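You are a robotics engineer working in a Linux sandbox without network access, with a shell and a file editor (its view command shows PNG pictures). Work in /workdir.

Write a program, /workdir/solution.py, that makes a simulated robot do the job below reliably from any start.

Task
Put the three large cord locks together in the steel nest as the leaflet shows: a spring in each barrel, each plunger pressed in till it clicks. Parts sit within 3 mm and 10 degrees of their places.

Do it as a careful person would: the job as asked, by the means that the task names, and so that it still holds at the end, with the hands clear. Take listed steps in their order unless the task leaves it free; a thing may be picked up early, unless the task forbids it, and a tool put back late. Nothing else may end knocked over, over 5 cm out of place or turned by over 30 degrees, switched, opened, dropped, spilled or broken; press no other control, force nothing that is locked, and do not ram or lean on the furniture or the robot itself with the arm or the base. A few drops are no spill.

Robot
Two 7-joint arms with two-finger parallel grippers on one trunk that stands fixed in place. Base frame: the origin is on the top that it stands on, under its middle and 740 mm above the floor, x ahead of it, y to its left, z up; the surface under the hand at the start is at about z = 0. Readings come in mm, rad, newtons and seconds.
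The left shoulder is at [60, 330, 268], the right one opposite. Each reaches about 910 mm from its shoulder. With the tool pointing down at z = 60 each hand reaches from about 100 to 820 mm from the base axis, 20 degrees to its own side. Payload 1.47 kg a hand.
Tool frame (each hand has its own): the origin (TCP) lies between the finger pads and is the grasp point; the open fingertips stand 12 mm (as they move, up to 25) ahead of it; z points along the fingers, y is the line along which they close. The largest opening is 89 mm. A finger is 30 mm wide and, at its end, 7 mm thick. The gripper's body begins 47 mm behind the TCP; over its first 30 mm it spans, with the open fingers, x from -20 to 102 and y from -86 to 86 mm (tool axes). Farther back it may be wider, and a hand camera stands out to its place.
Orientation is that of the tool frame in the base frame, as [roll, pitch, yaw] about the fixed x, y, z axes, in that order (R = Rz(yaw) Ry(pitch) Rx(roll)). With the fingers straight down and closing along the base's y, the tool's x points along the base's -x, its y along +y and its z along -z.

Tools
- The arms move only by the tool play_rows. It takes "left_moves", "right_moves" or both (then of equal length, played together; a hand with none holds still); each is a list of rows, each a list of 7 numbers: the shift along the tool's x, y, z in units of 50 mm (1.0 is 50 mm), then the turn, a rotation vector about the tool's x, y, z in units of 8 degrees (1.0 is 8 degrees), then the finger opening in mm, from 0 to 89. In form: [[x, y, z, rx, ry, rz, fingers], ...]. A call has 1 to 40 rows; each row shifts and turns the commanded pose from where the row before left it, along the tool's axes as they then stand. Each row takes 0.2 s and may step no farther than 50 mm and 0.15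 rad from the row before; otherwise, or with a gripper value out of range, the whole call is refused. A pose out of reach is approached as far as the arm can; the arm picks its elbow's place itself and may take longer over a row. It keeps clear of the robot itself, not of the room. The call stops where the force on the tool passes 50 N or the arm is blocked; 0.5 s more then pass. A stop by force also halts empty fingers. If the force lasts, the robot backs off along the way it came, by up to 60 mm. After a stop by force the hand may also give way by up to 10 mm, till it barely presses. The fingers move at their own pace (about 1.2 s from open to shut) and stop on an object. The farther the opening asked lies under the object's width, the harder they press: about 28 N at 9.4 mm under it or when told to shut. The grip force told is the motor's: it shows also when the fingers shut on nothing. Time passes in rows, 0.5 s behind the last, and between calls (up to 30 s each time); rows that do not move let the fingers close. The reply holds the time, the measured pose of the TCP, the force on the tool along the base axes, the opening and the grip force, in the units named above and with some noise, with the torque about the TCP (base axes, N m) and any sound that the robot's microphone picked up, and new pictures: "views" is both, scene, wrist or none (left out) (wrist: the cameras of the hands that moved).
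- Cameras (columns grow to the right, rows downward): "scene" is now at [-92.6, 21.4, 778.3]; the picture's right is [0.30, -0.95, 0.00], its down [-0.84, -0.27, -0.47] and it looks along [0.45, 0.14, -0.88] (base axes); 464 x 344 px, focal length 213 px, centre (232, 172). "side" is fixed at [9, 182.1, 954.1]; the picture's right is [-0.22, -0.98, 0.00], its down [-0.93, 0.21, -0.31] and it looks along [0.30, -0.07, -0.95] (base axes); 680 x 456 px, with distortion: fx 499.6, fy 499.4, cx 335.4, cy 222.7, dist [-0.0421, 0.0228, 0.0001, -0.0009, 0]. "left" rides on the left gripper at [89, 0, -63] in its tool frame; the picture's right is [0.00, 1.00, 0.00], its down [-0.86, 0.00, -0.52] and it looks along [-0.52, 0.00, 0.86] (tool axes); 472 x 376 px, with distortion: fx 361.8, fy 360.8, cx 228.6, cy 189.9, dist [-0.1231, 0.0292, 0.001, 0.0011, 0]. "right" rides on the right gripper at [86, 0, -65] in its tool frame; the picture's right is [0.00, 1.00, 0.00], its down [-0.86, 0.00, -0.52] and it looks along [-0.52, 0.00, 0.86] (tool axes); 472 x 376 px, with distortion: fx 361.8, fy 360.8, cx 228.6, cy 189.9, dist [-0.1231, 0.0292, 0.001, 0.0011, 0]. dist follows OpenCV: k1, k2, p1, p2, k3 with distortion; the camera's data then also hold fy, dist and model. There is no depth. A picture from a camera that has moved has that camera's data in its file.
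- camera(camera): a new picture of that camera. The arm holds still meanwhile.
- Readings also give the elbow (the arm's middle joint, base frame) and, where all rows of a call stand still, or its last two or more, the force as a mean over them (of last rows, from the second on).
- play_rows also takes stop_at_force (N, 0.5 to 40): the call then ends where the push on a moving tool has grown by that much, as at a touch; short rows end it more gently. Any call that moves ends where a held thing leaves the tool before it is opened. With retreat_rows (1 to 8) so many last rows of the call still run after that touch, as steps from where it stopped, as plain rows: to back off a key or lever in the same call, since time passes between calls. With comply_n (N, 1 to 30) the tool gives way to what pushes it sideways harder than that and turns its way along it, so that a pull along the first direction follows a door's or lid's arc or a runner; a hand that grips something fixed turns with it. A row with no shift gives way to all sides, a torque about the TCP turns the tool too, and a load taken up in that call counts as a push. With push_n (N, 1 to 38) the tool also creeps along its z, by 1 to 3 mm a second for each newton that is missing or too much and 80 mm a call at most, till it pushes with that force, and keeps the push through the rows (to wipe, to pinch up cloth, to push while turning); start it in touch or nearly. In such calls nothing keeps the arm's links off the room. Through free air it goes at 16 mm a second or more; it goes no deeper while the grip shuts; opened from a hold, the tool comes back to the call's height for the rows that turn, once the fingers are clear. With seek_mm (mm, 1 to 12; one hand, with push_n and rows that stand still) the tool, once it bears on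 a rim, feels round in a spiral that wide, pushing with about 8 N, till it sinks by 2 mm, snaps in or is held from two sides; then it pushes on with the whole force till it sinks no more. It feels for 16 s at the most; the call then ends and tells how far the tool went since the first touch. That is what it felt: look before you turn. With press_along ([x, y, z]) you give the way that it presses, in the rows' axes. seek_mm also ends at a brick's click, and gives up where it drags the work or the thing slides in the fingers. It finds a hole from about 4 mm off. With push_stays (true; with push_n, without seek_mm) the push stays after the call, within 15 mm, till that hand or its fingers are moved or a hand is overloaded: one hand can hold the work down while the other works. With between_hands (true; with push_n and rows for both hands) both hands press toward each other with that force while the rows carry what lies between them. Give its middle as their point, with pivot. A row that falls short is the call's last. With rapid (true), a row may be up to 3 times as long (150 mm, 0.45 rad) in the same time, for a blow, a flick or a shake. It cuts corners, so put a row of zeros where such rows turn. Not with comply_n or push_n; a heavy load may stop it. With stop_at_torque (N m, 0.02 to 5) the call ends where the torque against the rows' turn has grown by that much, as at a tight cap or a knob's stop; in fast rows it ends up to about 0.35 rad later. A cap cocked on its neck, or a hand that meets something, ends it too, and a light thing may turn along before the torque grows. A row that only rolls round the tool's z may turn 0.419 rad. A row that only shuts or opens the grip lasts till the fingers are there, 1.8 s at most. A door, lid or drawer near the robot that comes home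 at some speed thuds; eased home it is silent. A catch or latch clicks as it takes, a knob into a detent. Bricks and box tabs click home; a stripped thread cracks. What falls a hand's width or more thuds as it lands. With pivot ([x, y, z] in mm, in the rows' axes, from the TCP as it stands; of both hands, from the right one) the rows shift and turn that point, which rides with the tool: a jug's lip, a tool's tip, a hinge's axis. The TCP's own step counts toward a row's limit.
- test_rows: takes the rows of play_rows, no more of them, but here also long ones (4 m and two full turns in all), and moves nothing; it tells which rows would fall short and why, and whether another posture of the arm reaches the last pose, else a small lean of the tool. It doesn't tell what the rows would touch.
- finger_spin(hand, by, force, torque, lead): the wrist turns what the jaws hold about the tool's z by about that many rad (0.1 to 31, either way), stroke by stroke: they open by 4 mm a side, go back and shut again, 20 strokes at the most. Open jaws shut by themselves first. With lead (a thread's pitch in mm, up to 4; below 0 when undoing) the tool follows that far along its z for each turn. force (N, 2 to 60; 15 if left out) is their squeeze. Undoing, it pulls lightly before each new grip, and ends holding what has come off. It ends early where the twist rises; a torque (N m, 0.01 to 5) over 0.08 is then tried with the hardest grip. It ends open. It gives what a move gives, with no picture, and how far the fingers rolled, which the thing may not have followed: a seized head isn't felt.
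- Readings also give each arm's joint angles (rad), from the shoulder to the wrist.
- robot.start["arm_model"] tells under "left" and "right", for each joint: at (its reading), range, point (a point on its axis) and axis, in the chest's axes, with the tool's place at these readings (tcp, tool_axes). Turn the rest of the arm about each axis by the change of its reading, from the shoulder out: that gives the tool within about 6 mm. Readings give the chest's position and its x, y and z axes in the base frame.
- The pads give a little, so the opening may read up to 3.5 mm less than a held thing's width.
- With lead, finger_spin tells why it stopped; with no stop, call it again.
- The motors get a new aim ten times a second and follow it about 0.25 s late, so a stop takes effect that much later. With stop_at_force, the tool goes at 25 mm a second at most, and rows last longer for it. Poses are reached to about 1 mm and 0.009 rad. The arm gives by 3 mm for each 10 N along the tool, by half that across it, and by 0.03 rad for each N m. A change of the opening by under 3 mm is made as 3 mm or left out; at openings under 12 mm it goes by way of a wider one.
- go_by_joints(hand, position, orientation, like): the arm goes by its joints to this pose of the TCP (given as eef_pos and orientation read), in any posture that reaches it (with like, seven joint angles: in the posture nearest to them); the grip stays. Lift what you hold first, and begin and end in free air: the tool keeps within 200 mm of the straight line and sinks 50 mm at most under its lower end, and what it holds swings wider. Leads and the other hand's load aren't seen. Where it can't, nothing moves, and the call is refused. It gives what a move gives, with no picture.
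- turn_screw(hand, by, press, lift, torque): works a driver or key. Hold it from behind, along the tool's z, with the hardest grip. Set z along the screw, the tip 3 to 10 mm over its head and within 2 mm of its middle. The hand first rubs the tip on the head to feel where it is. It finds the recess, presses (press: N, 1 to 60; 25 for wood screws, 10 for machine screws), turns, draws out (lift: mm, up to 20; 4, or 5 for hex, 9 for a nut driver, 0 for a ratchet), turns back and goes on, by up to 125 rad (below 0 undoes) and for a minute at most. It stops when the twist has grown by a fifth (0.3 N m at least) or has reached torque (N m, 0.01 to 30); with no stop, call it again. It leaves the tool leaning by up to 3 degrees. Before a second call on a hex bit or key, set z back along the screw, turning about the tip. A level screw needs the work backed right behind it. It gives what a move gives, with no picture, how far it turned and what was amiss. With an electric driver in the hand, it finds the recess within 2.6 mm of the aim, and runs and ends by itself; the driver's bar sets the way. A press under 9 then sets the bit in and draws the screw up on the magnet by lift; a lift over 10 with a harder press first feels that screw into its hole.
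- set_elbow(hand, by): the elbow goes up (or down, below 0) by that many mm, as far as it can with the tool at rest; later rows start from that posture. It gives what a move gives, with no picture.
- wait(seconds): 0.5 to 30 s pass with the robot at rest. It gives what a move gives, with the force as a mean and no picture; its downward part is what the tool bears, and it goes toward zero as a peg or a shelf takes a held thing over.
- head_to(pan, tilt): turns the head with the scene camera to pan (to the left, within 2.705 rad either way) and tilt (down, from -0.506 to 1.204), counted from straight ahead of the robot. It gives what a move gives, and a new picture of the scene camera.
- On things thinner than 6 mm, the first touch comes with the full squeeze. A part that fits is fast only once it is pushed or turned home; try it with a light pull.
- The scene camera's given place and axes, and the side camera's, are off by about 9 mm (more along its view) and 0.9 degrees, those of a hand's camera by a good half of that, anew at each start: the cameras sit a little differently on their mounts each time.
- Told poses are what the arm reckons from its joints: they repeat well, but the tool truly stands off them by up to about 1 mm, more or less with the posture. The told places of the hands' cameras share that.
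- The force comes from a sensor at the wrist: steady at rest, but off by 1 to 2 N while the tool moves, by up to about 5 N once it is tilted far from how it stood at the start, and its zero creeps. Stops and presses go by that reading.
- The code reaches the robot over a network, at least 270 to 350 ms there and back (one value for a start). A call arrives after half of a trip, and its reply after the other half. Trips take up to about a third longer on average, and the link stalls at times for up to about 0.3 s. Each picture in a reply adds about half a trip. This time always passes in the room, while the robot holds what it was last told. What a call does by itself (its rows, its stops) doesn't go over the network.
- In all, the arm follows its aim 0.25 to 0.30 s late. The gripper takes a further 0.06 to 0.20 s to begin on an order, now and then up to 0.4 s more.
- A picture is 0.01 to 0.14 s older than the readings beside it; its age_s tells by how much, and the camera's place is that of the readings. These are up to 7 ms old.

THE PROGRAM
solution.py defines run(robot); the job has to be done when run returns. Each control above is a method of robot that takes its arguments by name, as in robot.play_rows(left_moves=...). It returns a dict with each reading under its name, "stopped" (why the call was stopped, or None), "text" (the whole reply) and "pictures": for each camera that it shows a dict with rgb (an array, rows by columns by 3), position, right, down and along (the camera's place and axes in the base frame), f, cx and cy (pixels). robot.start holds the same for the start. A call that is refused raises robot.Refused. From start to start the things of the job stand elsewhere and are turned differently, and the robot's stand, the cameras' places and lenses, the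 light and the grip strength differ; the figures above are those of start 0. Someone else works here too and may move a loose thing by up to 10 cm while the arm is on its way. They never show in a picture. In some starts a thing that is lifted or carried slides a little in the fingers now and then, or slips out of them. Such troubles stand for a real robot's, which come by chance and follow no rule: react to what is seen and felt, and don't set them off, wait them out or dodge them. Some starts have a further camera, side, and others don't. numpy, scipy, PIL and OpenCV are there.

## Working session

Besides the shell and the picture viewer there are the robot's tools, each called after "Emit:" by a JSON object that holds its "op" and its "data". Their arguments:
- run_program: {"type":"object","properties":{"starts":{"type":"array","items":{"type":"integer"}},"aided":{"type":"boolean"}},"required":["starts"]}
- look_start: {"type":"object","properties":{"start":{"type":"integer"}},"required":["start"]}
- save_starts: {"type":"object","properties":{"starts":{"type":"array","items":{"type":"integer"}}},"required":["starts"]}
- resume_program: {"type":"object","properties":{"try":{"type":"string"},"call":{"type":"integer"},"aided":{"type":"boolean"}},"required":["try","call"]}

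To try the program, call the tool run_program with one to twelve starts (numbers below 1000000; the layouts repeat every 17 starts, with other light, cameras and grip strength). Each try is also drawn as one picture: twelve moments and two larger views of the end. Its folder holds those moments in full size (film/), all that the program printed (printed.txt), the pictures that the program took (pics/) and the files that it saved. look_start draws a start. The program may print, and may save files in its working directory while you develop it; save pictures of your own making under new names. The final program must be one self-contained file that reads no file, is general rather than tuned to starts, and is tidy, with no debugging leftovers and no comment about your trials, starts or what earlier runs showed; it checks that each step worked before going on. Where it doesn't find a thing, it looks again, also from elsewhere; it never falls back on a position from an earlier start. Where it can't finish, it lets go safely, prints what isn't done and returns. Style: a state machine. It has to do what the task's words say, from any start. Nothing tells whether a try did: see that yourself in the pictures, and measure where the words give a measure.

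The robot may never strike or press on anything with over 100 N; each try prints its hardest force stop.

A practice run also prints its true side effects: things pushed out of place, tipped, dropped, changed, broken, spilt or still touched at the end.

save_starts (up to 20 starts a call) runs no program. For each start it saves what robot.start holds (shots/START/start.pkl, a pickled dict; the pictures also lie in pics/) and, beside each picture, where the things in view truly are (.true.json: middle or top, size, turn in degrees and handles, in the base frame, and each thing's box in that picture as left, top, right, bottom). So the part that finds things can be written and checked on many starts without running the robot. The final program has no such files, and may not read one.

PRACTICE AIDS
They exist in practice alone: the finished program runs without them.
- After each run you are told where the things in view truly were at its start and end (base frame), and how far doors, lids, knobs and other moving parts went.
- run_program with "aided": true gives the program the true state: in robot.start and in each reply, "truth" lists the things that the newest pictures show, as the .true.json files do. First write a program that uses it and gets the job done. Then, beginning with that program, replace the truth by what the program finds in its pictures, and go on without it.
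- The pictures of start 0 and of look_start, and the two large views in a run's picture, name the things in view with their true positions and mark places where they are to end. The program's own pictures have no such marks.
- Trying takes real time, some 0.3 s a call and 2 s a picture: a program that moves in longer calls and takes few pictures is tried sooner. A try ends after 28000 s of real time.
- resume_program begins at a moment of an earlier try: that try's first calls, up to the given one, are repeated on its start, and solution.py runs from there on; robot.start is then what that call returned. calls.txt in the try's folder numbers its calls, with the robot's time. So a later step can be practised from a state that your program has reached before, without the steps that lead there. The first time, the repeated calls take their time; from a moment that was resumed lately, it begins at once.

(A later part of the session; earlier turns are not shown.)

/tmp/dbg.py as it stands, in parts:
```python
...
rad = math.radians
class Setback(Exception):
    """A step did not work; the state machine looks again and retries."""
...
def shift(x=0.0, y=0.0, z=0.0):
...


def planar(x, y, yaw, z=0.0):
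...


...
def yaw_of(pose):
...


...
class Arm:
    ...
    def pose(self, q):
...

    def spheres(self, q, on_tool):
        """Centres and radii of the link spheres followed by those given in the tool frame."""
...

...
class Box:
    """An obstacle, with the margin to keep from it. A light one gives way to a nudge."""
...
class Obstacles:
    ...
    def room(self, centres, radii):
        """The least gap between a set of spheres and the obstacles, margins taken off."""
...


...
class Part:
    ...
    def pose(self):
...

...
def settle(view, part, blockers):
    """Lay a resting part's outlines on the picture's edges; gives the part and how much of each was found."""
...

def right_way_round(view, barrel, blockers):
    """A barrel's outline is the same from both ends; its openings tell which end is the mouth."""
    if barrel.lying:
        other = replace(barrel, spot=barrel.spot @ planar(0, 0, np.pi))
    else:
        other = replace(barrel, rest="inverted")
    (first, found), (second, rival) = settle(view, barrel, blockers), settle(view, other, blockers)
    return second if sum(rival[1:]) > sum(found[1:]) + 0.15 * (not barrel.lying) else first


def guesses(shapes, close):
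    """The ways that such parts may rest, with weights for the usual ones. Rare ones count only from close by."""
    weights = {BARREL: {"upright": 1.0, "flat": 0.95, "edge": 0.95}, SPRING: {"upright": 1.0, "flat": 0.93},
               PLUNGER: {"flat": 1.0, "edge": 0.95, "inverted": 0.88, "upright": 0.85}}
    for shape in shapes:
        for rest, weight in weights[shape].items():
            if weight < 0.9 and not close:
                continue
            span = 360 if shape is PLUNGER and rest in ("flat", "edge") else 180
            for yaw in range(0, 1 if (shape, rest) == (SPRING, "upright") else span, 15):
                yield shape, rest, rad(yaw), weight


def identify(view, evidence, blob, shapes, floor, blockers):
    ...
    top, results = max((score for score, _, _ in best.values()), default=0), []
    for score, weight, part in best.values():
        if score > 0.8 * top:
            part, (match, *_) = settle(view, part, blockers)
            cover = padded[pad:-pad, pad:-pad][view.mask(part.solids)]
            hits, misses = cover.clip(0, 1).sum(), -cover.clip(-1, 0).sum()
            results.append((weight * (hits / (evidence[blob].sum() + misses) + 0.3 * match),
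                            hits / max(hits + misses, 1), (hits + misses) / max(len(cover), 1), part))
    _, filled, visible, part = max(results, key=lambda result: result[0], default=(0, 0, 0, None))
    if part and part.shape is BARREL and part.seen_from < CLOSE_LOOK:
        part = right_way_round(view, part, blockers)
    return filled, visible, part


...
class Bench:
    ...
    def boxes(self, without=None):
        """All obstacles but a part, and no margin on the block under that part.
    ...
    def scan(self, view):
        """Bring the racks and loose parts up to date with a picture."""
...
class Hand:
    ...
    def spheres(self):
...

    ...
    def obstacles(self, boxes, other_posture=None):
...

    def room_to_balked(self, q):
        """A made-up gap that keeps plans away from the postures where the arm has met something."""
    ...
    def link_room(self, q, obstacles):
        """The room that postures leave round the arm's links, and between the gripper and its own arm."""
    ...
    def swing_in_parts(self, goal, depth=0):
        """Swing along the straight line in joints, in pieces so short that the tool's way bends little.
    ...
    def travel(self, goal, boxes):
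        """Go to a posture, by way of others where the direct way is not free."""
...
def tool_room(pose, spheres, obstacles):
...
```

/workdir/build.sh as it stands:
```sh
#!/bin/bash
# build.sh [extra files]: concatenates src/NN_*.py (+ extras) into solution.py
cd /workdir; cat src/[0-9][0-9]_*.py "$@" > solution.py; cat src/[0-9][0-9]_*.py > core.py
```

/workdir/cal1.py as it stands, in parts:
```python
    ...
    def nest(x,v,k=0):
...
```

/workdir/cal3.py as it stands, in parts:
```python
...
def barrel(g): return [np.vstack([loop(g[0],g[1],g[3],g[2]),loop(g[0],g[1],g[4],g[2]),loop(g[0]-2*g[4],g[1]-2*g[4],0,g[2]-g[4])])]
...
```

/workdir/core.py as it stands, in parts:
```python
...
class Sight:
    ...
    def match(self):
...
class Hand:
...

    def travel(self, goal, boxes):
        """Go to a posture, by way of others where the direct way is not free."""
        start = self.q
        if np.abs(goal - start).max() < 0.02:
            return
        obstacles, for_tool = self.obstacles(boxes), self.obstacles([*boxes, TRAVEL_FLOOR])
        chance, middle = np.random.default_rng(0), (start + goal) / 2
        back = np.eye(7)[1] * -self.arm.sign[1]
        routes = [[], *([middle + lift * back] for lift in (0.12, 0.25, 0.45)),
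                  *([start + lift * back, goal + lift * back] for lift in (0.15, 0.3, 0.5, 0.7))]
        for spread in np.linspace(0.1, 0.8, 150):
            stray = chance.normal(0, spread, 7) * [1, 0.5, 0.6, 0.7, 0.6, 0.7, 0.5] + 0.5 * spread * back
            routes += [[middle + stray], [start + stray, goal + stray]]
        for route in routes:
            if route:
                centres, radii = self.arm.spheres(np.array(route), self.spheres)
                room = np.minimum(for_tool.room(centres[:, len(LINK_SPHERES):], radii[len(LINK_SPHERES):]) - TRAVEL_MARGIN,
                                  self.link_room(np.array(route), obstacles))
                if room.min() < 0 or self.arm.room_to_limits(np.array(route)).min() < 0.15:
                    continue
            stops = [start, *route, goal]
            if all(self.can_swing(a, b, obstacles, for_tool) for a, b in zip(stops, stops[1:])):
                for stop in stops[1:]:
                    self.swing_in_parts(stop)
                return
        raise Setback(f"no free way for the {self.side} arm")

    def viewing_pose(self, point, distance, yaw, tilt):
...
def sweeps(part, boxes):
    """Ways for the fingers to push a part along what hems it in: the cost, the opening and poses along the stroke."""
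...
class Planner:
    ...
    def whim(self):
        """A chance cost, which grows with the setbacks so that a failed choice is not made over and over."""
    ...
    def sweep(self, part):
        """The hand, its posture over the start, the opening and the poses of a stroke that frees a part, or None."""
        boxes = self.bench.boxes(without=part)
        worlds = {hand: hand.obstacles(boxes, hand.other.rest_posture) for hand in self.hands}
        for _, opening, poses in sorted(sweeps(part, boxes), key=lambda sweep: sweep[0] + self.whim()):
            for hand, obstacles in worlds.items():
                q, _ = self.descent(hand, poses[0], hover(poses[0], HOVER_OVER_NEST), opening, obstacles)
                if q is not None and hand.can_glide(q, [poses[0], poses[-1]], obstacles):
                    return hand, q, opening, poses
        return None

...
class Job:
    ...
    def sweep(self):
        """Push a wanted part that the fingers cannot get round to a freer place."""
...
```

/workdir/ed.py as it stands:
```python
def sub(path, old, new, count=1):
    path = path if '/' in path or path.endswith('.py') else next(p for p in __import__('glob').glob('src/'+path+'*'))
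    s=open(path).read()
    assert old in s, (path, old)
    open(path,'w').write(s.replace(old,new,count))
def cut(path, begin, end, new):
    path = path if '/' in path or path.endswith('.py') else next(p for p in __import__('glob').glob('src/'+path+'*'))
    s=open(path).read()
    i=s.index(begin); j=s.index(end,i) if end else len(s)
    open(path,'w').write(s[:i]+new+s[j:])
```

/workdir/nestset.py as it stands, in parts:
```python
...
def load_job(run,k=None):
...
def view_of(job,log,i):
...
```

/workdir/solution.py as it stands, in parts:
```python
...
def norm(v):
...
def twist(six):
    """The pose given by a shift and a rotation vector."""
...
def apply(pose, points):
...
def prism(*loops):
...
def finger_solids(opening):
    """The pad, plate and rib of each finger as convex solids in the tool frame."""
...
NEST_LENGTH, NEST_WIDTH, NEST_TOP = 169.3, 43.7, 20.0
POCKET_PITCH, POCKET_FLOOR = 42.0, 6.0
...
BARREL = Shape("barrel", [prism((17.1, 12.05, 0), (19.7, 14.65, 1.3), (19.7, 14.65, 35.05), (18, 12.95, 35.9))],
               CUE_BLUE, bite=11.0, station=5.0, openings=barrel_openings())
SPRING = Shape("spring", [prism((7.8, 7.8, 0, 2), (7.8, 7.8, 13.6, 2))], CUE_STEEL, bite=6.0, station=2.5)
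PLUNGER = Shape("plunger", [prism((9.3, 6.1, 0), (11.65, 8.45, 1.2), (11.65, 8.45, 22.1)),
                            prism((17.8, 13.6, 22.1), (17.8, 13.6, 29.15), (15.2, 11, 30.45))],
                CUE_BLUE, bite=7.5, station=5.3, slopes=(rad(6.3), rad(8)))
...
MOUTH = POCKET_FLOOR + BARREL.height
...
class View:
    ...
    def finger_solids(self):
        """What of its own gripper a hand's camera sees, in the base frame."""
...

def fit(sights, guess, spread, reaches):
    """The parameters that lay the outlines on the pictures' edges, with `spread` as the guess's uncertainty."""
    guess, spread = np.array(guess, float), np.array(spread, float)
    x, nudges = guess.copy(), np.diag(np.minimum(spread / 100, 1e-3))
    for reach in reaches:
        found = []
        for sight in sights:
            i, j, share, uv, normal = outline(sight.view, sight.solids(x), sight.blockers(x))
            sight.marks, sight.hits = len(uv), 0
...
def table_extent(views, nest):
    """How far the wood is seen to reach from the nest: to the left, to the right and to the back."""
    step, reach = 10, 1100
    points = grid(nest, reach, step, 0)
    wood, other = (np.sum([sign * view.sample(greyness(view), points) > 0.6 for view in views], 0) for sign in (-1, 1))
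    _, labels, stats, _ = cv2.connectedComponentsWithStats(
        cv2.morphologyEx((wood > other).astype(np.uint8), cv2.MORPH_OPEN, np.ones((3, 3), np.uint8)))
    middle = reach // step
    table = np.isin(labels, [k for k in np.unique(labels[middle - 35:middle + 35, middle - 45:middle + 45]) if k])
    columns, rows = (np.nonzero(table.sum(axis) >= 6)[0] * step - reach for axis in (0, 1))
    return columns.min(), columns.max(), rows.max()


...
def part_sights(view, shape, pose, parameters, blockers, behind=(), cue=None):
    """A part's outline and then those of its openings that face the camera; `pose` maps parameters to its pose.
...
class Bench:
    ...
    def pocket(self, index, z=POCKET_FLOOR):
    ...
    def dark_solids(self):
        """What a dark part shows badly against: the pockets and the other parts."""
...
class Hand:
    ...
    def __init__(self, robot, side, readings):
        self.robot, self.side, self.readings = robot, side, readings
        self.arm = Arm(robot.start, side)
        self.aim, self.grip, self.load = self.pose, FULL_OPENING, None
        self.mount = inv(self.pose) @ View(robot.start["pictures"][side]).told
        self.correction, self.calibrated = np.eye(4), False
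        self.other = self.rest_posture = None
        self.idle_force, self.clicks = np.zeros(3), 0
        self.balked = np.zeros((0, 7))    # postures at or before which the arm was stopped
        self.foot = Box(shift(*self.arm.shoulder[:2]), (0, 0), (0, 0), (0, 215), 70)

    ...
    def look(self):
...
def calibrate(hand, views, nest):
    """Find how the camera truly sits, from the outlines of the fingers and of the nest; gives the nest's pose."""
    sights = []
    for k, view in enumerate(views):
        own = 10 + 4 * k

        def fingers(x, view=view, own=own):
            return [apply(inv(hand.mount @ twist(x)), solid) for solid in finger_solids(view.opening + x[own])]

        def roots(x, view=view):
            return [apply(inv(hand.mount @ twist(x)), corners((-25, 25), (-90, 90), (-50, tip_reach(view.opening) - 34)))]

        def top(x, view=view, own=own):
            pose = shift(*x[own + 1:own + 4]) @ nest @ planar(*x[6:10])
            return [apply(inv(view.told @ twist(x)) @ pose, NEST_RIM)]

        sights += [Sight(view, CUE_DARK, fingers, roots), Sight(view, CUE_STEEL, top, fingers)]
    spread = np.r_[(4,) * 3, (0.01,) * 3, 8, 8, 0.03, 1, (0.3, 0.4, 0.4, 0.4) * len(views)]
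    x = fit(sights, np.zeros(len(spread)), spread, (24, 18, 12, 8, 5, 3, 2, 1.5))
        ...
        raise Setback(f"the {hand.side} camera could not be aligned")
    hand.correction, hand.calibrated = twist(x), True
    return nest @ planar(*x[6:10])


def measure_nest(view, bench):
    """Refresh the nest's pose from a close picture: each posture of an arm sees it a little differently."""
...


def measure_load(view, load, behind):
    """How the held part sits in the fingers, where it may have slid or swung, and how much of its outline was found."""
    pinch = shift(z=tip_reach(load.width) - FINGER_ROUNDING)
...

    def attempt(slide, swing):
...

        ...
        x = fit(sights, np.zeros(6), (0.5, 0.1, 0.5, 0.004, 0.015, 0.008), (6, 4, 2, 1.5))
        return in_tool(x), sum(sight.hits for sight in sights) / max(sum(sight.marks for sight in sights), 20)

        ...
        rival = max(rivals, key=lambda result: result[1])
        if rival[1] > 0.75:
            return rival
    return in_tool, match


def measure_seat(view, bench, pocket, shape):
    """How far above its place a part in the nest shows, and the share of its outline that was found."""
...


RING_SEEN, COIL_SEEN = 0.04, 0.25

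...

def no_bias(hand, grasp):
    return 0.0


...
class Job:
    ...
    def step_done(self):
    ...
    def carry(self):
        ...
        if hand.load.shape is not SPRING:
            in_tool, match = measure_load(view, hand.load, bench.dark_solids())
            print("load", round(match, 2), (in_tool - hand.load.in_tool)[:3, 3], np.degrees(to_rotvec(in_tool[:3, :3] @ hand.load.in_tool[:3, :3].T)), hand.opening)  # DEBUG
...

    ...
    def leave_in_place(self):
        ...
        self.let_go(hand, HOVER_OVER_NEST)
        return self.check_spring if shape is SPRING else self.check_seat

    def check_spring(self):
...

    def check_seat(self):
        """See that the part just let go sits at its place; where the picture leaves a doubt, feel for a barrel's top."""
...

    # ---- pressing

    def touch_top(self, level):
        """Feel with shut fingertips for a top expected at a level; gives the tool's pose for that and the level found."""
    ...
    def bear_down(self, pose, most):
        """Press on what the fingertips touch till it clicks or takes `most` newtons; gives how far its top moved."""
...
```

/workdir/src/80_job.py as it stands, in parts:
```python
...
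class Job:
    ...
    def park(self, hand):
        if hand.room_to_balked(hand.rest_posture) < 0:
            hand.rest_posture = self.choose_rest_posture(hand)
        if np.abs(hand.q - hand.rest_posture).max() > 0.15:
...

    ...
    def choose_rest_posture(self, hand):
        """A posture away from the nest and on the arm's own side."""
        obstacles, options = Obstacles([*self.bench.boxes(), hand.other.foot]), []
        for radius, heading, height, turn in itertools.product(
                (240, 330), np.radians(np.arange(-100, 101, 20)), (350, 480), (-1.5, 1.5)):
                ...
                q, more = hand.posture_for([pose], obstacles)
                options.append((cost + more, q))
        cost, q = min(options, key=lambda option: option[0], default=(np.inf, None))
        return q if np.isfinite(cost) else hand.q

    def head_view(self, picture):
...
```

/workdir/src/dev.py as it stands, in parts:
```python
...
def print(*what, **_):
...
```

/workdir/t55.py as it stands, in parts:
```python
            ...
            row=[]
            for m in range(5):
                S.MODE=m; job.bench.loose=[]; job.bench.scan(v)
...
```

```bash
cd /workdir && sed 's/^    _, filled, visible, part = max(results/    print("    ", [(k[0].name,k[1], round(v[0]), round(np.degrees(yaw_of(v[2].spot)))) for k, v in best.items()], [(r[3].rest, round(float(r[0]), 2), round(float(r[1]), 2), round(float(r[2]), 2), round(np.degrees(yaw_of(r[3].spot)))) for r in results], int(evidence[blob].sum()))\n&/' core.py > /tmp/dbg.py; cat > t56.py <<'E'
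from nestset import *
for run,k,c in (('runs/038_start112',53,56),('runs/038_start107',None,28)):
    start,log=pickle.load(open(run+'/log.pkl','rb'))
    snaps=pickle.load(open(run+'/snaps.pkl','rb'))
    k=max(k for k in snaps if k<c)
    job=load_job(run,k); print(k,snaps[k][0],[(str(p),round(np.degrees(S.yaw_of(p.spot))),round(p.seen_from)) for p in job.bench.loose if p.shape is S.BARREL])
    v=view_of(job,log,c); job.bench.scan(v)
    print([(str(p),round(np.degrees(S.yaw_of(p.spot))),round(p.seen_from)) for p in job.bench.loose if p.shape is S.BARREL])
    print([(t['centre'],t['yaw']) for t in log[c-1][2]['truth'] if t['name'].endswith('barrel')])
    job=load_job(run,min(k for k in snaps if k>=c)); print('after',[(str(p),round(np.degrees(S.yaw_of(p.spot))),round(p.seen_from)) for p in job.bench.loose if p.shape is S.BARREL])
E
SRC=/tmp/dbg.py python3 t56.py; python3 pics.py 038_start107 28 28 2 >/dev/null
```

```text
53 choose [('barrel (upright) at (108, 26)', 76, 418)]
     [('barrel', 'upright', 3332, 75), ('barrel', 'flat', 2682, 165), ('barrel', 'edge', 2432, 165), ('plunger', 'flat', 1880, 165), ('plunger', 'edge', 1566, -30), ('plunger', 'inverted', 1852, 90), ('plunger', 'upright', 1902, 75)] [('upright', 1.23, 0.93, 0.92, 76), ('flat', 0.83, 0.98, 0.92, 170)] 3542
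[('barrel (upright) at (107, 26)', 76, 146)]
[([347.0, -124.0, 24.0], -45.0), ([377.0, -153.0, 24.0], 135.0), ([108.0, 26.0, 18.0], 76.0)]
after [('barrel (upright) at (107, 27)', 95, 147)]
25 choose [('barrel (upright) at (446, 340)', 146, 460), ('barrel (upright) at (251, 439)', 71, 433), ('barrel (upright) at (192, 272)', 101, 266)]
     [('barrel', 'upright', 3491, 105), ('barrel', 'flat', 2196, 105), ('barrel', 'edge', 2674, 105), ('plunger', 'flat', 2213, 105), ('plunger', 'edge', 1984, 90), ('plunger', 'inverted', 2270, 75), ('plunger', 'upright', 2356, 165)] [('upright', 1.07, 0.88, 0.88, 115)] 3845
[('barrel (upright) at (446, 340)', 146, 460), ('barrel (upright) at (251, 439)', 71, 433), ('barrel (upright) at (193, 272)', 115, 127)]
[([252.0, 440.0, 18.0], -104.0), ([194.0, 271.0, 18.0], 84.0), ([447.0, 341.0, 18.0], -33.0)]
after [('barrel (upright) at (446, 340)', 146, 460), ('barrel (upright) at (251, 439)', 71, 433), ('barrel (upright) at (193, 272)', 115, 127)]
```

View /workdir/v/m.png

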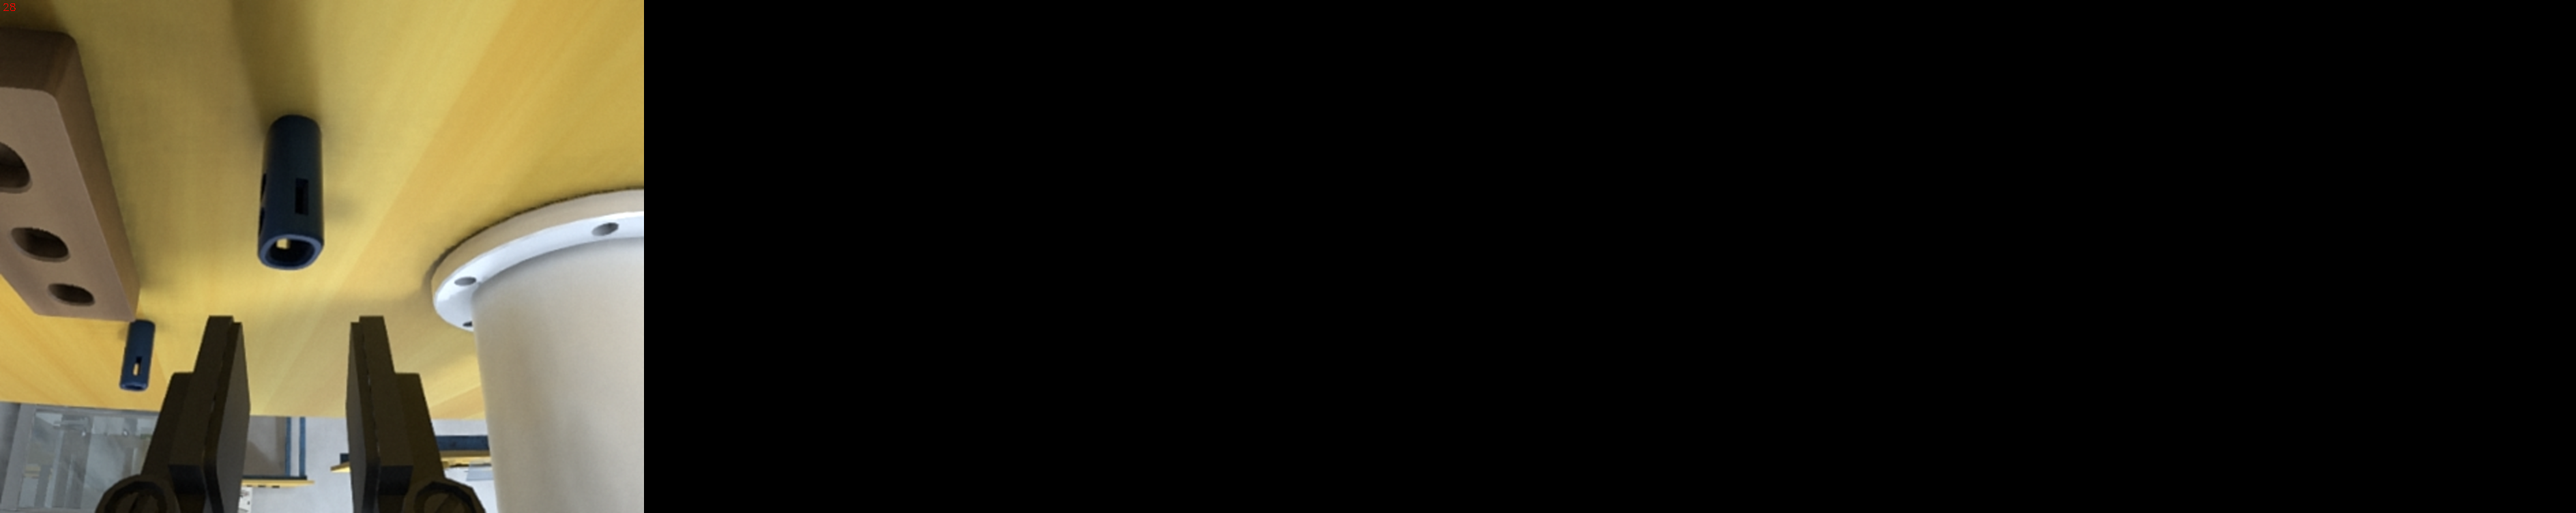

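```bash
cd /workdir && python3 - <<'E'
from ed import *
cut('40','def right_way_round(','def guesses(','''def right_way_round(view, barrel, blockers):
    """A barrel's outline does not tell which end is the mouth, and hardly how a standing one is turned; its openings do."""
    def turned(degrees):
        return settle(view, replace(barrel, spot=barrel.spot @ planar(0, 0, rad(degrees))), blockers)

    if barrel.lying:
        return max(map(turned, (0, 180)), key=lambda result: sum(result[1][1:]))[0]
    upright, found = max(map(turned, (0, -16, 16, -32, 32)), key=lambda result: sum(result[1]))
    inverted, rival = settle(view, replace(upright, rest="inverted"), blockers)
    return inverted if sum(rival[1:]) > sum(found[1:]) + 0.15 else upright


''')
E
./build.sh; cp core.py /tmp/dbg.py; sed -i 's/for m in range(5)/for m in range(1)/' t55.py; export OMP_NUM_THREADS=1; (SRC=/tmp/dbg.py python3 t55.py runs/038_start10[2-7] > /tmp/a.txt 2>&1 & SRC=/tmp/dbg.py python3 t55.py runs/038_start10[89] runs/038_start11*  > /tmp/b.txt 2>&1; wait); cat /tmp/a.txt /tmp/b.txt | awk '{ if ($4!="up" || $5>1.3 || $5<-1.3) print}'; cat /tmp/mc.txt | tail -3; grep -v "^flip\|^   lean " runs/038_start107/trace.txt | cut -c1-190 | sed -n 1,22p
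```

```text
102 21 0 up  -1.4
103 143 90 fl  90.0
103 160 90 fl -89.9
107 43 0 up   2.0
0 36 0.53 2.0
116 75 0 up   1.7
0 33 0.42 1.7
5 barrel (upright) at (469, 297) NONE  0s
done 5
done 0
== locate call 0 t=0
== survey call 2 t=3
Setback in survey: no free way for the right arm
== recover call 2 t=3
== locate call 2 t=3
== survey call 5 t=10
   loose: barrel (upright) at (446, 340); barrel (upright) at (251, 439); spring (flat) at (248, 438); spring (upright) at (191, -83); plunger (flat) at (166, -41); spring (upright) at (260,
== approach call 25 t=52 right barrel (upright) at (192, 272) cost 2.2/1.2 tilt 32 pocket 0
== take call 28 t=63
grip 17.7 0.0 [-0.15  0.15 -0.37] [0.4 0.3 0.3]
Setback in take: the fingers did not close on the barrel (upright) at (193, 272)
== recover call 33 t=73
== look_round call 35 t=76
== approach call 39 t=85 right barrel (upright) at (193, 272) cost 1.1/0.5 tilt 15 pocket 0
== approach call 43 t=91 left barrel (upright) at (194, 271) cost 3.0/1.2 tilt 32 pocket 0
== take call 48 t=100
grip 14.8 0.0 [-0.28 -0.15 -0.15] [-0.5 -0.3  0.6]
== carry call 52 t=108
load 0.46 [0.46 0.03 0.37] [ 0.01  0.05 -0.04] 14.8
nest [0.41 0.67 0.06]
== insert call 54 t=111
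insert True [-0.32  0.76  5.62] [-0.2 -1.2  0.3]
```

```bash
cd /workdir && cat > t57.py <<'E'
from nestset import *
run='runs/038_start107'
snaps=pickle.load(open(run+'/snaps.pkl','rb'))
print([(k,n) for k,(n,d) in snaps.items() if k<30])
for k in (2,5,25):
    job=load_job(run,k); b=job.bench
    print(k,b.nest[:3,3],np.degrees(S.yaw_of(b.nest)),b.extent)
    for h in job.hands:
        obs=h.obstacles(b.boxes()); print('  ',h.side,h.pose[:3,3],h.arm.pose(h.rest_posture)[:3,3],h.link_room(h.q,obs),S.tool_room(h.pose,h.spheres,obs))
E
python3 t57.py; head -5 runs/038_start107/calls.txt | cut -c1-250
```

```text
[(0, 'locate'), (2, 'survey'), (5, 'survey'), (25, 'choose'), (28, 'take')]
2 [258. 152.   0.] -92.00000000000001 (np.int64(-630), np.int64(610), np.int64(400))
   left [380.3 515.6 349.7] [370.16 442.95 480.  ] 119.6084203489726 62.559280761285436
   right [388.9  42.3 349.8] [ 389.93 -329.91  350.  ] 35.231793638236184 62.64528046277292
5 [274. 144.   0.] -88.00000000000001 (np.int64(-630), np.int64(620), np.int64(400))
   left [380.3 515.6 349.7] [370.16 442.95 480.  ] 119.6084203489726 62.559280761285436
   right [388.8  42.4 350.2] [ 299.93 -329.91  350.  ] 60.02961523965723 63.045280462772894
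25 [257.46 125.14   0.37] -90.01324727902231 (np.int64(-630), np.int64(620), np.int64(400))
   left [370.2 442.6 480. ] [370.16 442.95 480.  ] 99.05269911210556 207.65054511032673
   right [258.5 137.6 118.9] [ 299.93 -329.91  350.  ] 77.35512950178594 73.01369284904365
1 1.7 s play_rows
2 3.1 s play_rows
3 5.8 s head_to
4 8.1 s head_to
5 10.1 s head_to
```

```bash
cd /workdir && cat > t57.py <<'E'
from nestset import *
run='runs/038_start107'
job=load_job(run,2); b=job.bench
for h in job.hands: h.foot=S.Box(S.shift(*h.arm.shoulder[:2]), (0, 0), (0, 0), (0, 215), 70)
h=job.hands[1]; print(h.q,h.rest_posture,h.arm.limits.T)
obs=h.obstacles(b.boxes()); ft=h.obstacles([*b.boxes(),S.TRAVEL_FLOOR])
path=np.linspace(h.q,h.rest_posture,21)
c,r=h.arm.spheres(path,h.spheres); L=len(S.LINK_SPHERES)
print(h.link_room(path,obs)); print(ft.room(c[:,L:],r[L:]))
h.swing_in_parts=lambda q:print('swing',q)
h.travel(h.rest_posture,b.boxes())
E
python3 t57.py
```

```text
[ 0.77  0.07  0.08  1.61 -0.01  1.46 -2.29] [-0.41 -0.53  0.3   2.16  0.15  1.49 -1.8 ] [[-3.05 -2.02 -3.05 -0.05 -3.05 -1.66 -3.05]
 [ 3.05  2.06  3.05  3.16  3.05  3.11  3.05]]
[ 35.23  24.06  13.59   3.93  -4.87 -12.73 -19.58 -25.38 -30.08 -33.63 -36.01 -37.19 -37.17 -35.93 -33.49 -29.86 -25.05 -19.1  -12.06  -3.97   2.83]
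[62.85 65.56 68.01 70.21 72.15 73.81 75.2  76.3  77.1  77.61 77.82 77.72 77.31 76.63 75.95 75.25 73.51 71.63 72.1  64.89 51.19]Traceback (most recent call last):
  File "/workdir/t57.py", line 11, in <module>
    h.travel(h.rest_posture,b.boxes())
    ~~~~~~~~^^^^^^^^^^^^^^^^^^^^^^^^^^
  File "/workdir/core.py", line 1303, in travel
    raise Setback(f"no free way for the {self.side} arm")
sol.Setback: no free way for the right arm
```

```bash
cd /workdir && python3 - <<'E'
from ed import *
sub('60','''    def travel(self, goal, boxes):
        """Go to a posture, by way of others where the direct way is not free."""
        start = self.q
        if np.abs(goal - start).max() < 0.02:
            return
''','''    def route(self, goal, boxes):
        """The postures to swing to on a free way to a goal, or None."""
        start = self.q
        if np.abs(goal - start).max() < 0.02:
            return []
''')
sub('60','''                for stop in stops[1:]:
                    self.swing_in_parts(stop)
                return
        raise Setback(f"no free way for the {self.side} arm")
''','''                return stops[1:]
        return None

    def travel(self, goal, boxes):
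        stops = self.route(goal, boxes)
        if stops is None:
            raise Setback(f"no free way for the {self.side} arm")
        for stop in stops:
            self.swing_in_parts(stop)
''')
sub('80','''        if hand.room_to_balked(hand.rest_posture) < 0:
''','''        if hand.room_to_balked(hand.rest_posture) < 0 or hand.route(hand.rest_posture, self.bench.boxes()) is None:
''')
sub('80','''        """A posture away from the nest and on the arm's own side."""
        obstacles, options = Obstacles([*self.bench.boxes(), hand.other.foot]), []
''','''        """A posture that the arm can get to, away from the nest and on its own side."""
        boxes, options = self.bench.boxes(), []
        obstacles = Obstacles([*boxes, hand.other.foot])
''')
sub('80','''                options.append((cost + more, q))
        cost, q = min(options, key=lambda option: option[0], default=(np.inf, None))
        return q if np.isfinite(cost) else hand.q
''','''                if q is not None:
                    options.append((cost + more, q))
        best = sorted(options, key=lambda option: option[0])[:10]
        return next((q for _, q in best if hand.route(q, boxes) is not None), hand.q)
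''')
E
./build.sh; cat >> t57.py <<'E'
E
python3 - <<'E'
import re
s=open('/workdir/t57.py').read().replace("h.travel(h.rest_posture,b.boxes())","import time; t=time.time(); job.park(h); print(time.time()-t, h.arm.pose(h.rest_posture)[:3,3])")
open('/workdir/t57.py','w').write(s)
E
python3 t57.py | tail -3; grep -n "reach_in" -A14 src/80_job.py | sed -n 18,40p
```

```text
swing [-0.91 -0.29  1.32  1.87 -0.38  1.52 -2.62]
swing [-0.58 -0.41  0.39  1.66  0.16  1.86 -1.82]
0.9980425834655762 [ 389.93 -329.91  480.  ]
```

```bash
cd /workdir && mkdir -p bak/src_ctx10a && cp src/* bak/src_ctx10a/ && python3 - <<'E'
from ed import *
sub('70','''        boxes = self.bench.boxes(without=part)
        worlds = {hand: hand.obstacles(boxes, hand.other.rest_posture) for hand in self.hands}
        for _, opening, poses in sorted(sweeps(part, boxes), key=lambda sweep: sweep[0] + self.whim()):''','''        boxes = self.bench.boxes(without=part)
        worlds = {hand: hand.obstacles(boxes, hand.other.rest_posture) for hand in self.hands}
        strokes = sweeps(part, boxes + [hand.foot for hand in self.hands])
        for _, opening, poses in sorted(strokes, key=lambda stroke: stroke[0] + self.whim()):''')
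E
cat > build.sh <<'E'
#!/bin/bash
# build.sh: the clean solution.py (+ core.py); build.sh src/dev.py [...]: a development build with the DEBUG lines
cd /workdir; cat src/[0-9][0-9]_*.py > core.py
if [ $# -eq 0 ]; then grep -v '# DEBUG$' core.py > solution.py; else cat core.py "$@" > solution.py; fi
E
cat > lint.py <<'E'
import ast,re,sys
src=open('solution.py').read(); tree=ast.parse(src); lines=src.split('\n')
for i,l in enumerate(lines,1):
    if len(l)>int(sys.argv[1] if len(sys.argv)>1 else 120): print('long',i,len(l))
    if l!=l.rstrip(): print('trailing',i)
    if re.match(r'(def|class|@) ?',l) and not lines[i-2].startswith('@') and not (lines[i-2]=='' and (lines[i-3]=='' or lines[i-3].startswith('#'))): print('blank lines before',i,l[:40])
    if l.startswith('# ---') and not (lines[i-2]=='' and lines[i-3]=='' and lines[i-4]!=''): print('section spacing',i)
words=re.findall(r'\w+',src)
from collections import Counter
C=Counter(words)
for n in ast.walk(tree):
    if isinstance(n,(ast.FunctionDef,ast.ClassDef)) and C[n.name]<2: print('unused def',n.name)
    if isinstance(n,ast.Attribute) and isinstance(n.ctx,ast.Store) and not any(isinstance(m,ast.Attribute) and m.attr==n.attr and isinstance(m.ctx,ast.Load) for m in ast.walk(tree)): print('unused attr',n.attr)
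    if isinstance(n,ast.FunctionDef):
        st={m.id for m in ast.walk(n) if isinstance(m,ast.Name) and isinstance(m.ctx,ast.Store)}|{a.arg for a in n.args.args}
        ld={m.id for m in ast.walk(n) if isinstance(m,ast.Name) and isinstance(m.ctx,ast.Load)}
        for v in st-ld-{'_','self'}: print('unused local',n.name,v)
for n in tree.body:
    if isinstance(n,ast.Assign):
        for m in ast.walk(n):
            if isinstance(m,ast.Name) and isinstance(m.ctx,ast.Store) and C[m.id]<2: print('unused global',m.id)
import builtins
defined=set(dir(builtins))|{m.id for m in ast.walk(tree) if isinstance(m,ast.Name) and isinstance(m.ctx,ast.Store)}|{m.name for m in ast.walk(tree) if isinstance(m,(ast.FunctionDef,ast.ClassDef,ast.ExceptHandler))}|{a.arg for a in ast.walk(tree) if isinstance(a,ast.arg)}|{(a.asname or a.name) for a in ast.walk(tree) if isinstance(a,ast.alias)}
print('undefined',{m.id for m in ast.walk(tree) if isinstance(m,ast.Name)}-defined, len(lines),'lines')
E
./build.sh; python3 lint.py 124; cat src/10_geom.py; sed -n 75,170p src/20_arm.py; sed -n 1,59p src/30_view.py; sed -n 76,84p src/30_view.py
```

```text
long 432 137
long 767 127
long 779 125
long 1196 127
long 1240 126
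long 1416 131
long 1897 135
long 1972 127
long 2189 130
unused local table_extent stats
unused local no_bias hand
unused local no_bias grasp
unused def __str__
unused local carry match
unused attr calibrated
unused attr calibrated
undefined set() 2411 lines
# ---------------------------------------------------------------- geometry

def axis_turn(angle, i, j):
    m = np.zeros(np.shape(angle) + (3, 3))
    m[..., 3 - i - j, 3 - i - j] = 1
    m[..., i, i] = m[..., j, j] = np.cos(angle)
    m[..., j, i] = np.sin(angle)
    m[..., i, j] = -np.sin(angle)
    return m


def rot_x(angle):
    return axis_turn(angle, 1, 2)


def rot_y(angle):
    return axis_turn(angle, 2, 0)


def rot_z(angle):
    return axis_turn(angle, 0, 1)


def from_rotvec(vector):
    return cv2.Rodrigues(np.asarray(vector, float))[0]


def to_rotvec(matrix):
    return cv2.Rodrigues(np.ascontiguousarray(matrix))[0].ravel()


def wrap(angle):
    return (angle + np.pi) % (2 * np.pi) - np.pi


def norm(v):
    return np.linalg.norm(v, axis=-1)


def unit(v):
    return v / (norm(v)[..., None] + 1e-12)


def frame(turn=np.eye(3), place=(0, 0, 0)):
    pose = np.eye(4)
    pose[:3, :3], pose[:3, 3] = turn, place
    return pose


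def shift(x=0.0, y=0.0, z=0.0):
    return frame(place=(x, y, z))


def planar(x, y, yaw, z=0.0):
    return frame(rot_z(yaw), (x, y, z))


def twist(six):
    """The pose given by a shift and a rotation vector."""
    return frame(from_rotvec(six[3:6]), six[:3])


def inv(pose):
    return frame(pose[:3, :3].T, -pose[:3, :3].T @ pose[:3, 3])


def apply(pose, points):
    return np.asarray(points, float) @ pose[:3, :3].T + pose[:3, 3]


def yaw_of(pose):
    return math.atan2(pose[1, 0], pose[0, 0])


def gap_between(a, b):
    """Distance and angle from one pose to another."""
    return norm(a[:3, 3] - b[:3, 3]), norm(to_rotvec(a[:3, :3].T @ b[:3, :3]))


def between(a, b, share):
    turn = a[:3, :3] @ from_rotvec(share * to_rotvec(a[:3, :3].T @ b[:3, :3]))
    return frame(turn, a[:3, 3] + share * (b[:3, 3] - a[:3, 3]))


def tool_turn(yaw, pitch=0.0):
    """Fingers down. Yaw is the heading from the camera to the fingers; pitch raises the camera's side."""
    return rot_z(yaw) @ rot_y(pitch) @ np.diag([-1.0, 1.0, -1.0])


def oblong(length, width, z, radius):
    """A level loop: a rectangle with round corners."""
    t = np.linspace(0, np.pi / 2, 7)
    q = np.stack([length / 2 - radius + radius * np.cos(t), width / 2 - radius + radius * np.sin(t)], 1)
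    return np.c_[np.vstack([q, q[::-1] * [-1, 1], -q, q[::-1] * [1, -1]]), np.full(28, float(z))]


def oval(length, width, z, power=2.5):
    """A level loop: an ellipse, squarer for powers above two."""
    t = np.linspace(0, 2 * np.pi, 32, endpoint=False)
    radius = (np.abs(np.cos(t)) ** power + np.abs(np.sin(t)) ** power) ** (-1 / power)
    return np.c_[length / 2 * radius * np.cos(t), width / 2 * radius * np.sin(t), np.full(32, float(z))]


def prism(*loops):
    return np.vstack([oval(*loop) for loop in loops])


def corners(xs, ys, zs):
    return np.array(list(itertools.product(xs, ys, zs)), float)


        origins = [shoulder, shoulder, shoulder, elbow, wrist, wrist, wrist + turns[5] @ self.hand]
        return np.stack(turns, -3), np.stack(origins, -2)

    def pose(self, q):
        turns, origins = self.links(q)
        return frame(turns[6] @ self.tool, origins[6])

    def spheres(self, q, on_tool):
        """Centres and radii of the link spheres followed by those given in the tool frame."""
        turns, origins = self.links(q)
        links = origins[..., self.sphere_link, :] + np.einsum(
            "...kij,kj->...ki", turns[..., self.sphere_link, :, :], self.sphere_place)
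        tool = origins[..., 6:, :] + on_tool[:, :3] @ np.swapaxes(turns[..., 6, :, :] @ self.tool, -1, -2)
        return np.concatenate([links, tool], -2), np.r_[LINK_SPHERES[:, 4], on_tool[:, 3]]

    def levers(self, q, point):
        """How a point that rides with the tool moves with each joint, and each joint's axis."""
        turns, origins = self.links(q)
        axes = np.array([turns[i, :, 1 if i % 2 else 2] * self.sign[i] for i in range(7)])
        return np.cross(axes, point - origins), axes

    def give(self, q, point):
        """The matrix that turns a force on a point of the tool into how far that point gives way."""
        levers, _ = self.levers(q, point)
        return levers.T * JOINT_GIVE @ levers

    def room_to_limits(self, q):
        return np.minimum(q - self.limits[:, 0], self.limits[:, 1] - q)

    def postures(self, pose):
        """The joint angles that reach a pose, one set for each angle of the last joint, and their elbow swivels."""
        q7 = np.tile(np.arange(-2.8, 2.801, 0.02), 2)
        branch = np.repeat([1, -1], len(q7) // 2)
        link6 = pose[:3, :3] @ self.tool.T @ rot_z(-q7)
        reach = pose[:3, 3] - link6 @ self.hand - self.shoulder
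        upper, fore = norm(self.upper), norm(self.fore)
        with np.errstate(invalid="ignore", divide="ignore"):
            q4 = np.arccos((norm(reach) ** 2 - upper ** 2 - fore ** 2) / (2 * upper * fore))
            q4 += math.atan2(*self.upper[::2]) - math.atan2(*self.fore[::2])
            along3 = unit(self.upper + rot_y(q4) @ self.fore)
            side3 = np.broadcast_to([0.0, 1.0, 0.0], along3.shape)
            out3 = np.cross(along3, side3)
            along = unit(reach)
            side = unit(np.cross(UP, along))
            out = np.cross(along, side)
            axis5, axis6 = rot_y(q4)[:, :, 2], link6[:, :, 1]
            a, b = (out * axis6).sum(1), (side * axis6).sum(1)
            c = -(axis5 * along3).sum(1) * (along * axis6).sum(1) / (axis5 * out3).sum(1)
            swivel = wrap(np.arctan2(b, a) + branch * np.arccos(c / np.hypot(a, b)))
        out = np.cos(swivel)[:, None] * out + np.sin(swivel)[:, None] * side
        link3 = np.stack([along, out, np.cross(out, along)], -1) @ np.stack([along3, out3, side3], -2)
        wrist = np.swapaxes(link3 @ rot_y(q4), -1, -2) @ link6
        q = np.stack([np.arctan2(link3[:, 1, 2], link3[:, 0, 2]), np.arccos(np.clip(link3[:, 2, 2], -1, 1)),
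                      np.arctan2(link3[:, 2, 1], -link3[:, 2, 0]), q4, np.arctan2(-wrist[:, 0, 1], wrist[:, 1, 1]),
                      np.arctan2(-wrist[:, 2, 0], wrist[:, 2, 2]), q7], 1)
        leaning_back = np.c_[wrap(q[:, 0] + np.pi), -q[:, 1], wrap(q[:, 2] + np.pi), q[:, 3:]]
        q, swivel = np.vstack([q, leaning_back]) * self.sign, np.tile(swivel, 2)
        good = (self.room_to_limits(q) > 0.08).all(1) & (np.abs(swivel) < 1.2) & (q[:, 5] > 0.15)
        return q[good], swivel[good]

    def awkwardness(self, q, swivel):
        near_limit = np.maximum(0.5 - self.room_to_limits(q), 0) * [1, 1, 1, 0.5, 1, 1, 1]
        stretched = np.maximum(0.95 - q[:, 3], 0)
        wrist_in_line = np.maximum(0.45 - q[:, 5], 0)
        return (1.5 * swivel ** 2 + 0.12 * q[:, 2] ** 2 + 0.15 * q[:, 4] ** 2 + 8 * (near_limit ** 2).sum(1)
                + 8 * stretched ** 2 + 8 * wrist_in_line ** 2)

    def follow(self, q, goal):
        """The postures on a straight move with the least joint motion, or None if a joint runs out."""
        start = self.pose(q)
        distance, angle = gap_between(start, goal)
        steps, path = max(1, math.ceil(max(distance / 8, angle / 0.1))), [q]
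        for step in range(1, steps + 1):
            aim = between(start, goal, step / steps)
            for _ in range(2):
                pose = self.pose(q)
                levers, axes = self.levers(q, pose[:3, 3])
                jacobian = np.vstack([levers.T / 300, axes.T])
                miss = np.r_[(aim - pose)[:3, 3] / 300, to_rotvec(aim[:3, :3] @ pose[:3, :3].T)]
                q = q + jacobian.T @ np.linalg.solve(jacobian @ jacobian.T + 1e-4 * np.eye(6), miss)
            path.append(q)
        path = np.array(path)
        if norm(miss) > 0.01 or self.room_to_limits(path).min() < 0.04 or np.abs(np.diff(path, axis=0)).max() > 0.3:
            return None
        return path


# ---------------------------------------------------------------- pictures and outline fitting

class View:
    """One picture with its lens. `told` is the camera's given pose and `pose` the corrected one."""

    def __init__(self, picture, hand=None):
        self.rgb = np.asarray(picture["rgb"], np.float32)
        axes = np.array([picture["right"], picture["down"], picture["along"]], float).T
        self.told = frame(Rotation.from_matrix(axes).as_matrix(), picture["position"])
        self.focal = np.array([picture["f"], picture.get("fy", picture["f"])], float)
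        self.centre = np.array([picture["cx"], picture["cy"]], float)
        self.distortion = np.array(picture.get("dist", np.zeros(5)), float)
        self.size = np.array(self.rgb.shape[1::-1])
        self.hand = hand
        self.opening = hand.opening if hand else None
        self.robot_solids, self.load_solids = [], []

    @property
    def pose(self):
        return self.told @ self.hand.correction if self.hand else self.told

    @property
    def tool(self):
        return self.told @ inv(self.hand.mount)

    def pixels(self, seen):
        """Pixels of points given in the camera's frame."""
        x, y = seen[..., 0] / seen[..., 2], seen[..., 1] / seen[..., 2]
        k1, k2, p1, p2, k3 = self.distortion
        r = x * x + y * y
        gain = 1 + r * (k1 + r * (k2 + r * k3))
        bent = [x * gain + 2 * p1 * x * y + p2 * (r + 2 * x * x), y * gain + p1 * (r + 2 * y * y) + 2 * p2 * x * y]
        return np.stack(bent, -1) * self.focal + self.centre

    def project(self, points):
        """Pixels of points in the base frame; those far out of view land at (-100, -100)."""
        seen = apply(inv(self.pose), points)
        ahead = seen[..., 2:] > np.maximum(norm(seen[..., :2])[..., None] / 1.8, 5)
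        return np.where(ahead, self.pixels(np.where(ahead, seen, 1.0)), -100.0)

    def shows(self, points, border=5):
        uv = self.project(points)
        return ((uv > border) & (uv < self.size - 1 - border)).all(-1)

    def on_level(self, uv, z):
        """Where the rays through these pixels meet the level z."""
        uv = np.asarray(uv, float)
        ray = np.concatenate([(uv - self.centre) / self.focal, np.ones_like(uv[..., :1])], -1)
        for _ in range(8):
            ray[..., :2] += (uv - self.pixels(ray)) / self.focal
        ray, eye = ray @ self.pose[:3, :3].T, self.pose[:3, 3]
        return eye + ray * (z - eye[2]) / np.minimum(ray[..., 2:], -0.02)

    def sample(self, image, points, outside=0.0):
        uv = self.project(points).astype(np.float32)
        flat = uv if uv.ndim == 3 else uv.reshape(1, -1, 2)
        values = cv2.remap(image.astype(np.float32), flat, None, cv2.INTER_LINEAR, borderValue=outside)
        return values.reshape(uv.shape[:-1] + image.shape[2:])


    def finger_solids(self):
        """What of its own gripper a hand's camera sees, in the base frame."""
        if not self.hand:
            return []
        half, tip = self.opening / 2, tip_reach(self.opening)
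        roots = [corners((-17, 19), (s * half, s * (half + 45)), (tip - 38, tip - 60)) for s in (1, -1)]
        return [apply(self.tool, solid) for solid in finger_solids(self.opening) + roots]
```

```bash
cd /workdir && python3 - <<'E'
from ed import *
sub('60','self.correction, self.calibrated = np.eye(4), False','self.correction = np.eye(4)')
sub('65','hand.correction, hand.calibrated = twist(x), True','hand.correction = twist(x)')
sub('40','''    _, labels, stats, _ = cv2.connectedComponentsWithStats(
''','''    _, labels = cv2.connectedComponents(
''')
sub('70','def no_bias(hand, grasp):','def no_bias(_hand, _grasp):')
sub('65','''    """How the held part sits in the fingers, where it may have slid or swung, and how much of its outline was found."""''','''    """How the held part sits in the fingers, where it may have slid or swung."""''')
sub('65','''        if rival[1] > 0.75:
            return rival
    return in_tool, match
''','''        if rival[1] > 0.75:
            in_tool, match = rival
    print("load", round(match, 2), (in_tool - load.in_tool)[:3, 3])  # DEBUG
    return in_tool
''')
cut('80','''            in_tool, match = measure_load(''','''        measure_nest(view, bench)''','''            hand.load.in_tool = measure_load(view, hand.load, bench.dark_solids())
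''')
cut('65','def measure_seat(','RING_SEEN,','''def shows_seated(view, bench, pocket):
    """Whether a barrel shows clearly at the right height in a pocket."""
    pose = bench.pocket(pocket)
    sunk = apply(pose, prism((21, 16, 0), (21, 16, NEST_TOP - POCKET_FLOOR)))
    others = [solid for solid in bench.dark_solids() if norm((solid.mean(0) - pose[:3, 3])[:2]) > 5]
    sights = part_sights(view, BARREL, lambda x: pose @ twist(x), 6, view.finger_solids(), [sunk, *others])
    x = fit(sights, np.zeros(6), (0.3, 0.3, 3, 0.004, 0.004, 0.03), (8, 5, 3, 2, 1.5))
    print("seat", round(x[2], 1), round(share_found(sights), 2))  # DEBUG
    return abs(x[2]) < 1.5 and share_found(sights) > 0.55


''')
sub('65','''sum(sight.hits for sight in sights) / max(sum(sight.marks for sight in sights), 20)''','''share_found(sights)''')
sub('30','''def fit(sights, guess''','''def share_found(sights):
    return sum(sight.hits for sight in sights) / max(sum(sight.marks for sight in sights), 20)


def fit(sights, guess''')
sub('80','''        return self.check_spring if shape is SPRING else self.check_seat
''','''        return {BARREL: self.check_barrel, SPRING: self.check_spring, PLUNGER: self.press}[shape]

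    def check_barrel(self):
        """See that the barrel sits in its pocket; where the picture leaves a doubt, feel for its top."""
        bench, view = self.bench, self.active.look()
        bench.scan(view)
        if not shows_seated(view, bench, self.pocket):
            pose, top = self.touch_top(MOUTH)
            if top is None or abs(top + self.bear_down(pose, 7.0) - MOUTH) > 1.8:
                bench.stacks[self.pocket].clear()
                self.lost = bench.pocket(self.pocket)[:3, 3]
                raise Setback(f"the barrel does not sit in pocket {self.pocket + 1}")
        self.step_done()
        return self.choose
''')
cut('80','    def check_seat(self):','    # ---- pressing','')
sub('dev','check_seat','check_barrel')
E
./build.sh; python3 lint.py 120 | grep long | awk '{print $2}' | while read n; do sed -n "${n}p" solution.py; done; python3 lint.py 200
```

```text
SEATS = {BARREL: POCKET_FLOOR, SPRING: BORE_FLOOR, PLUNGER: BORE_FLOOR + SPRING.height}    # where each foot comes to rest
    return [Box(front, wide, (0, 1), (0, 40), 1, light=True), Box(front, wide, (0, 1), (40, LEAFLET_HEIGHT / math.cos(LEAFLET_LEAN)), 6),
    score, rough = find_oblong(views, nest @ shift(y=170), 450, 3, 0, inner, outer, np.radians(np.arange(-30, 31, 2)))[0]
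    sights = [Sight(view, shape.cue if cue is None else cue, lambda x: shape.at(to_camera @ pose(x)), lambda x: hidden + dark)]
    cue = 200 * solid_coils(view.tint, coil_gap(view, part.middle)) if part.shape is SPRING and part.spot[2, 3] > 0 else None
    """A barrel's outline does not tell which end is the mouth, and hardly how a standing one is turned; its openings do."""
        return [(shape, self.nest @ pose) for stack in self.stacks for shape, pose in stack.items() if shape is not SPRING]
                        if not (view.sample(evidence, place[None]) < -0.5 and norm(place - view.pose[:3, 3]) < CLOSE_LOOK)]
        view.robot_solids += [apply(shift(*hand.arm.shoulder[:2]), solid) for hand in (self, self.other) for solid in ARM_FOOT]
            if path is None or abs(path[-1, 6]) > 2.85 or path[:, 5].min() < 0.1 or self.link_room(path, obstacles).min() < 0:
                room = np.minimum(for_tool.room(centres[:, len(LINK_SPHERES):], radii[len(LINK_SPHERES):]) - TRAVEL_MARGIN,
            return [apply(inv(hand.mount @ twist(x)), corners((-25, 25), (-90, 90), (-50, tip_reach(view.opening) - 34)))]
    patches = corners(np.arange(-2.5, 2.6, 0.25), (-1, 0, 1), [0])[:, None] + corners((-0.25, 0, 0.25), np.linspace(-1, 1, 5), [0])
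                poses = [line @ shift(x - front, aside) @ tool for x in np.linspace(-part.shape.height / 2 - 6, SWEEP, 6)]
                if tool_room(pose, tool_spheres(max(hand.opening, opening or 0), hand.load), worlds[hand]) > TRAVEL_MARGIN:
                    options.append((cost + yaw_cost(yaw) + 0.7 * (hand is not self.active) + self.planner.whim(), hand, q))
            if tool_room(pose, spheres[:len(PALM_SPHERES)], obstacles) > 5 and tool_room(raised(pose, height), spheres, obstacles) > 5:
        bench.crowded = {pocket for pocket in range(3) for view in close[::2] if find_ring(view, bench, pocket)[0] > RING_SEEN}
        yield from ((place, INSPECTION) for place in sorted(bench.puzzles, key=lambda p: norm(p - bench.nest[:3, 3]))[:6])
        self.bring(hand, self.planner.descent(hand, grasp.entry, hover_over(plan.part, grasp), grasp.opening, obstacles)[0])
        release, q, _ = self.planner.landing(hand, hand.load, plan.target, hand.obstacles(bench.boxes(), hand.other.rest_posture))
        """Feel with shut fingertips for a top expected at a level; gives the tool's pose for that and the level found."""
unused local no_bias _grasp
unused local no_bias _hand
unused def __str__
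undefined set() 2410 lines
```

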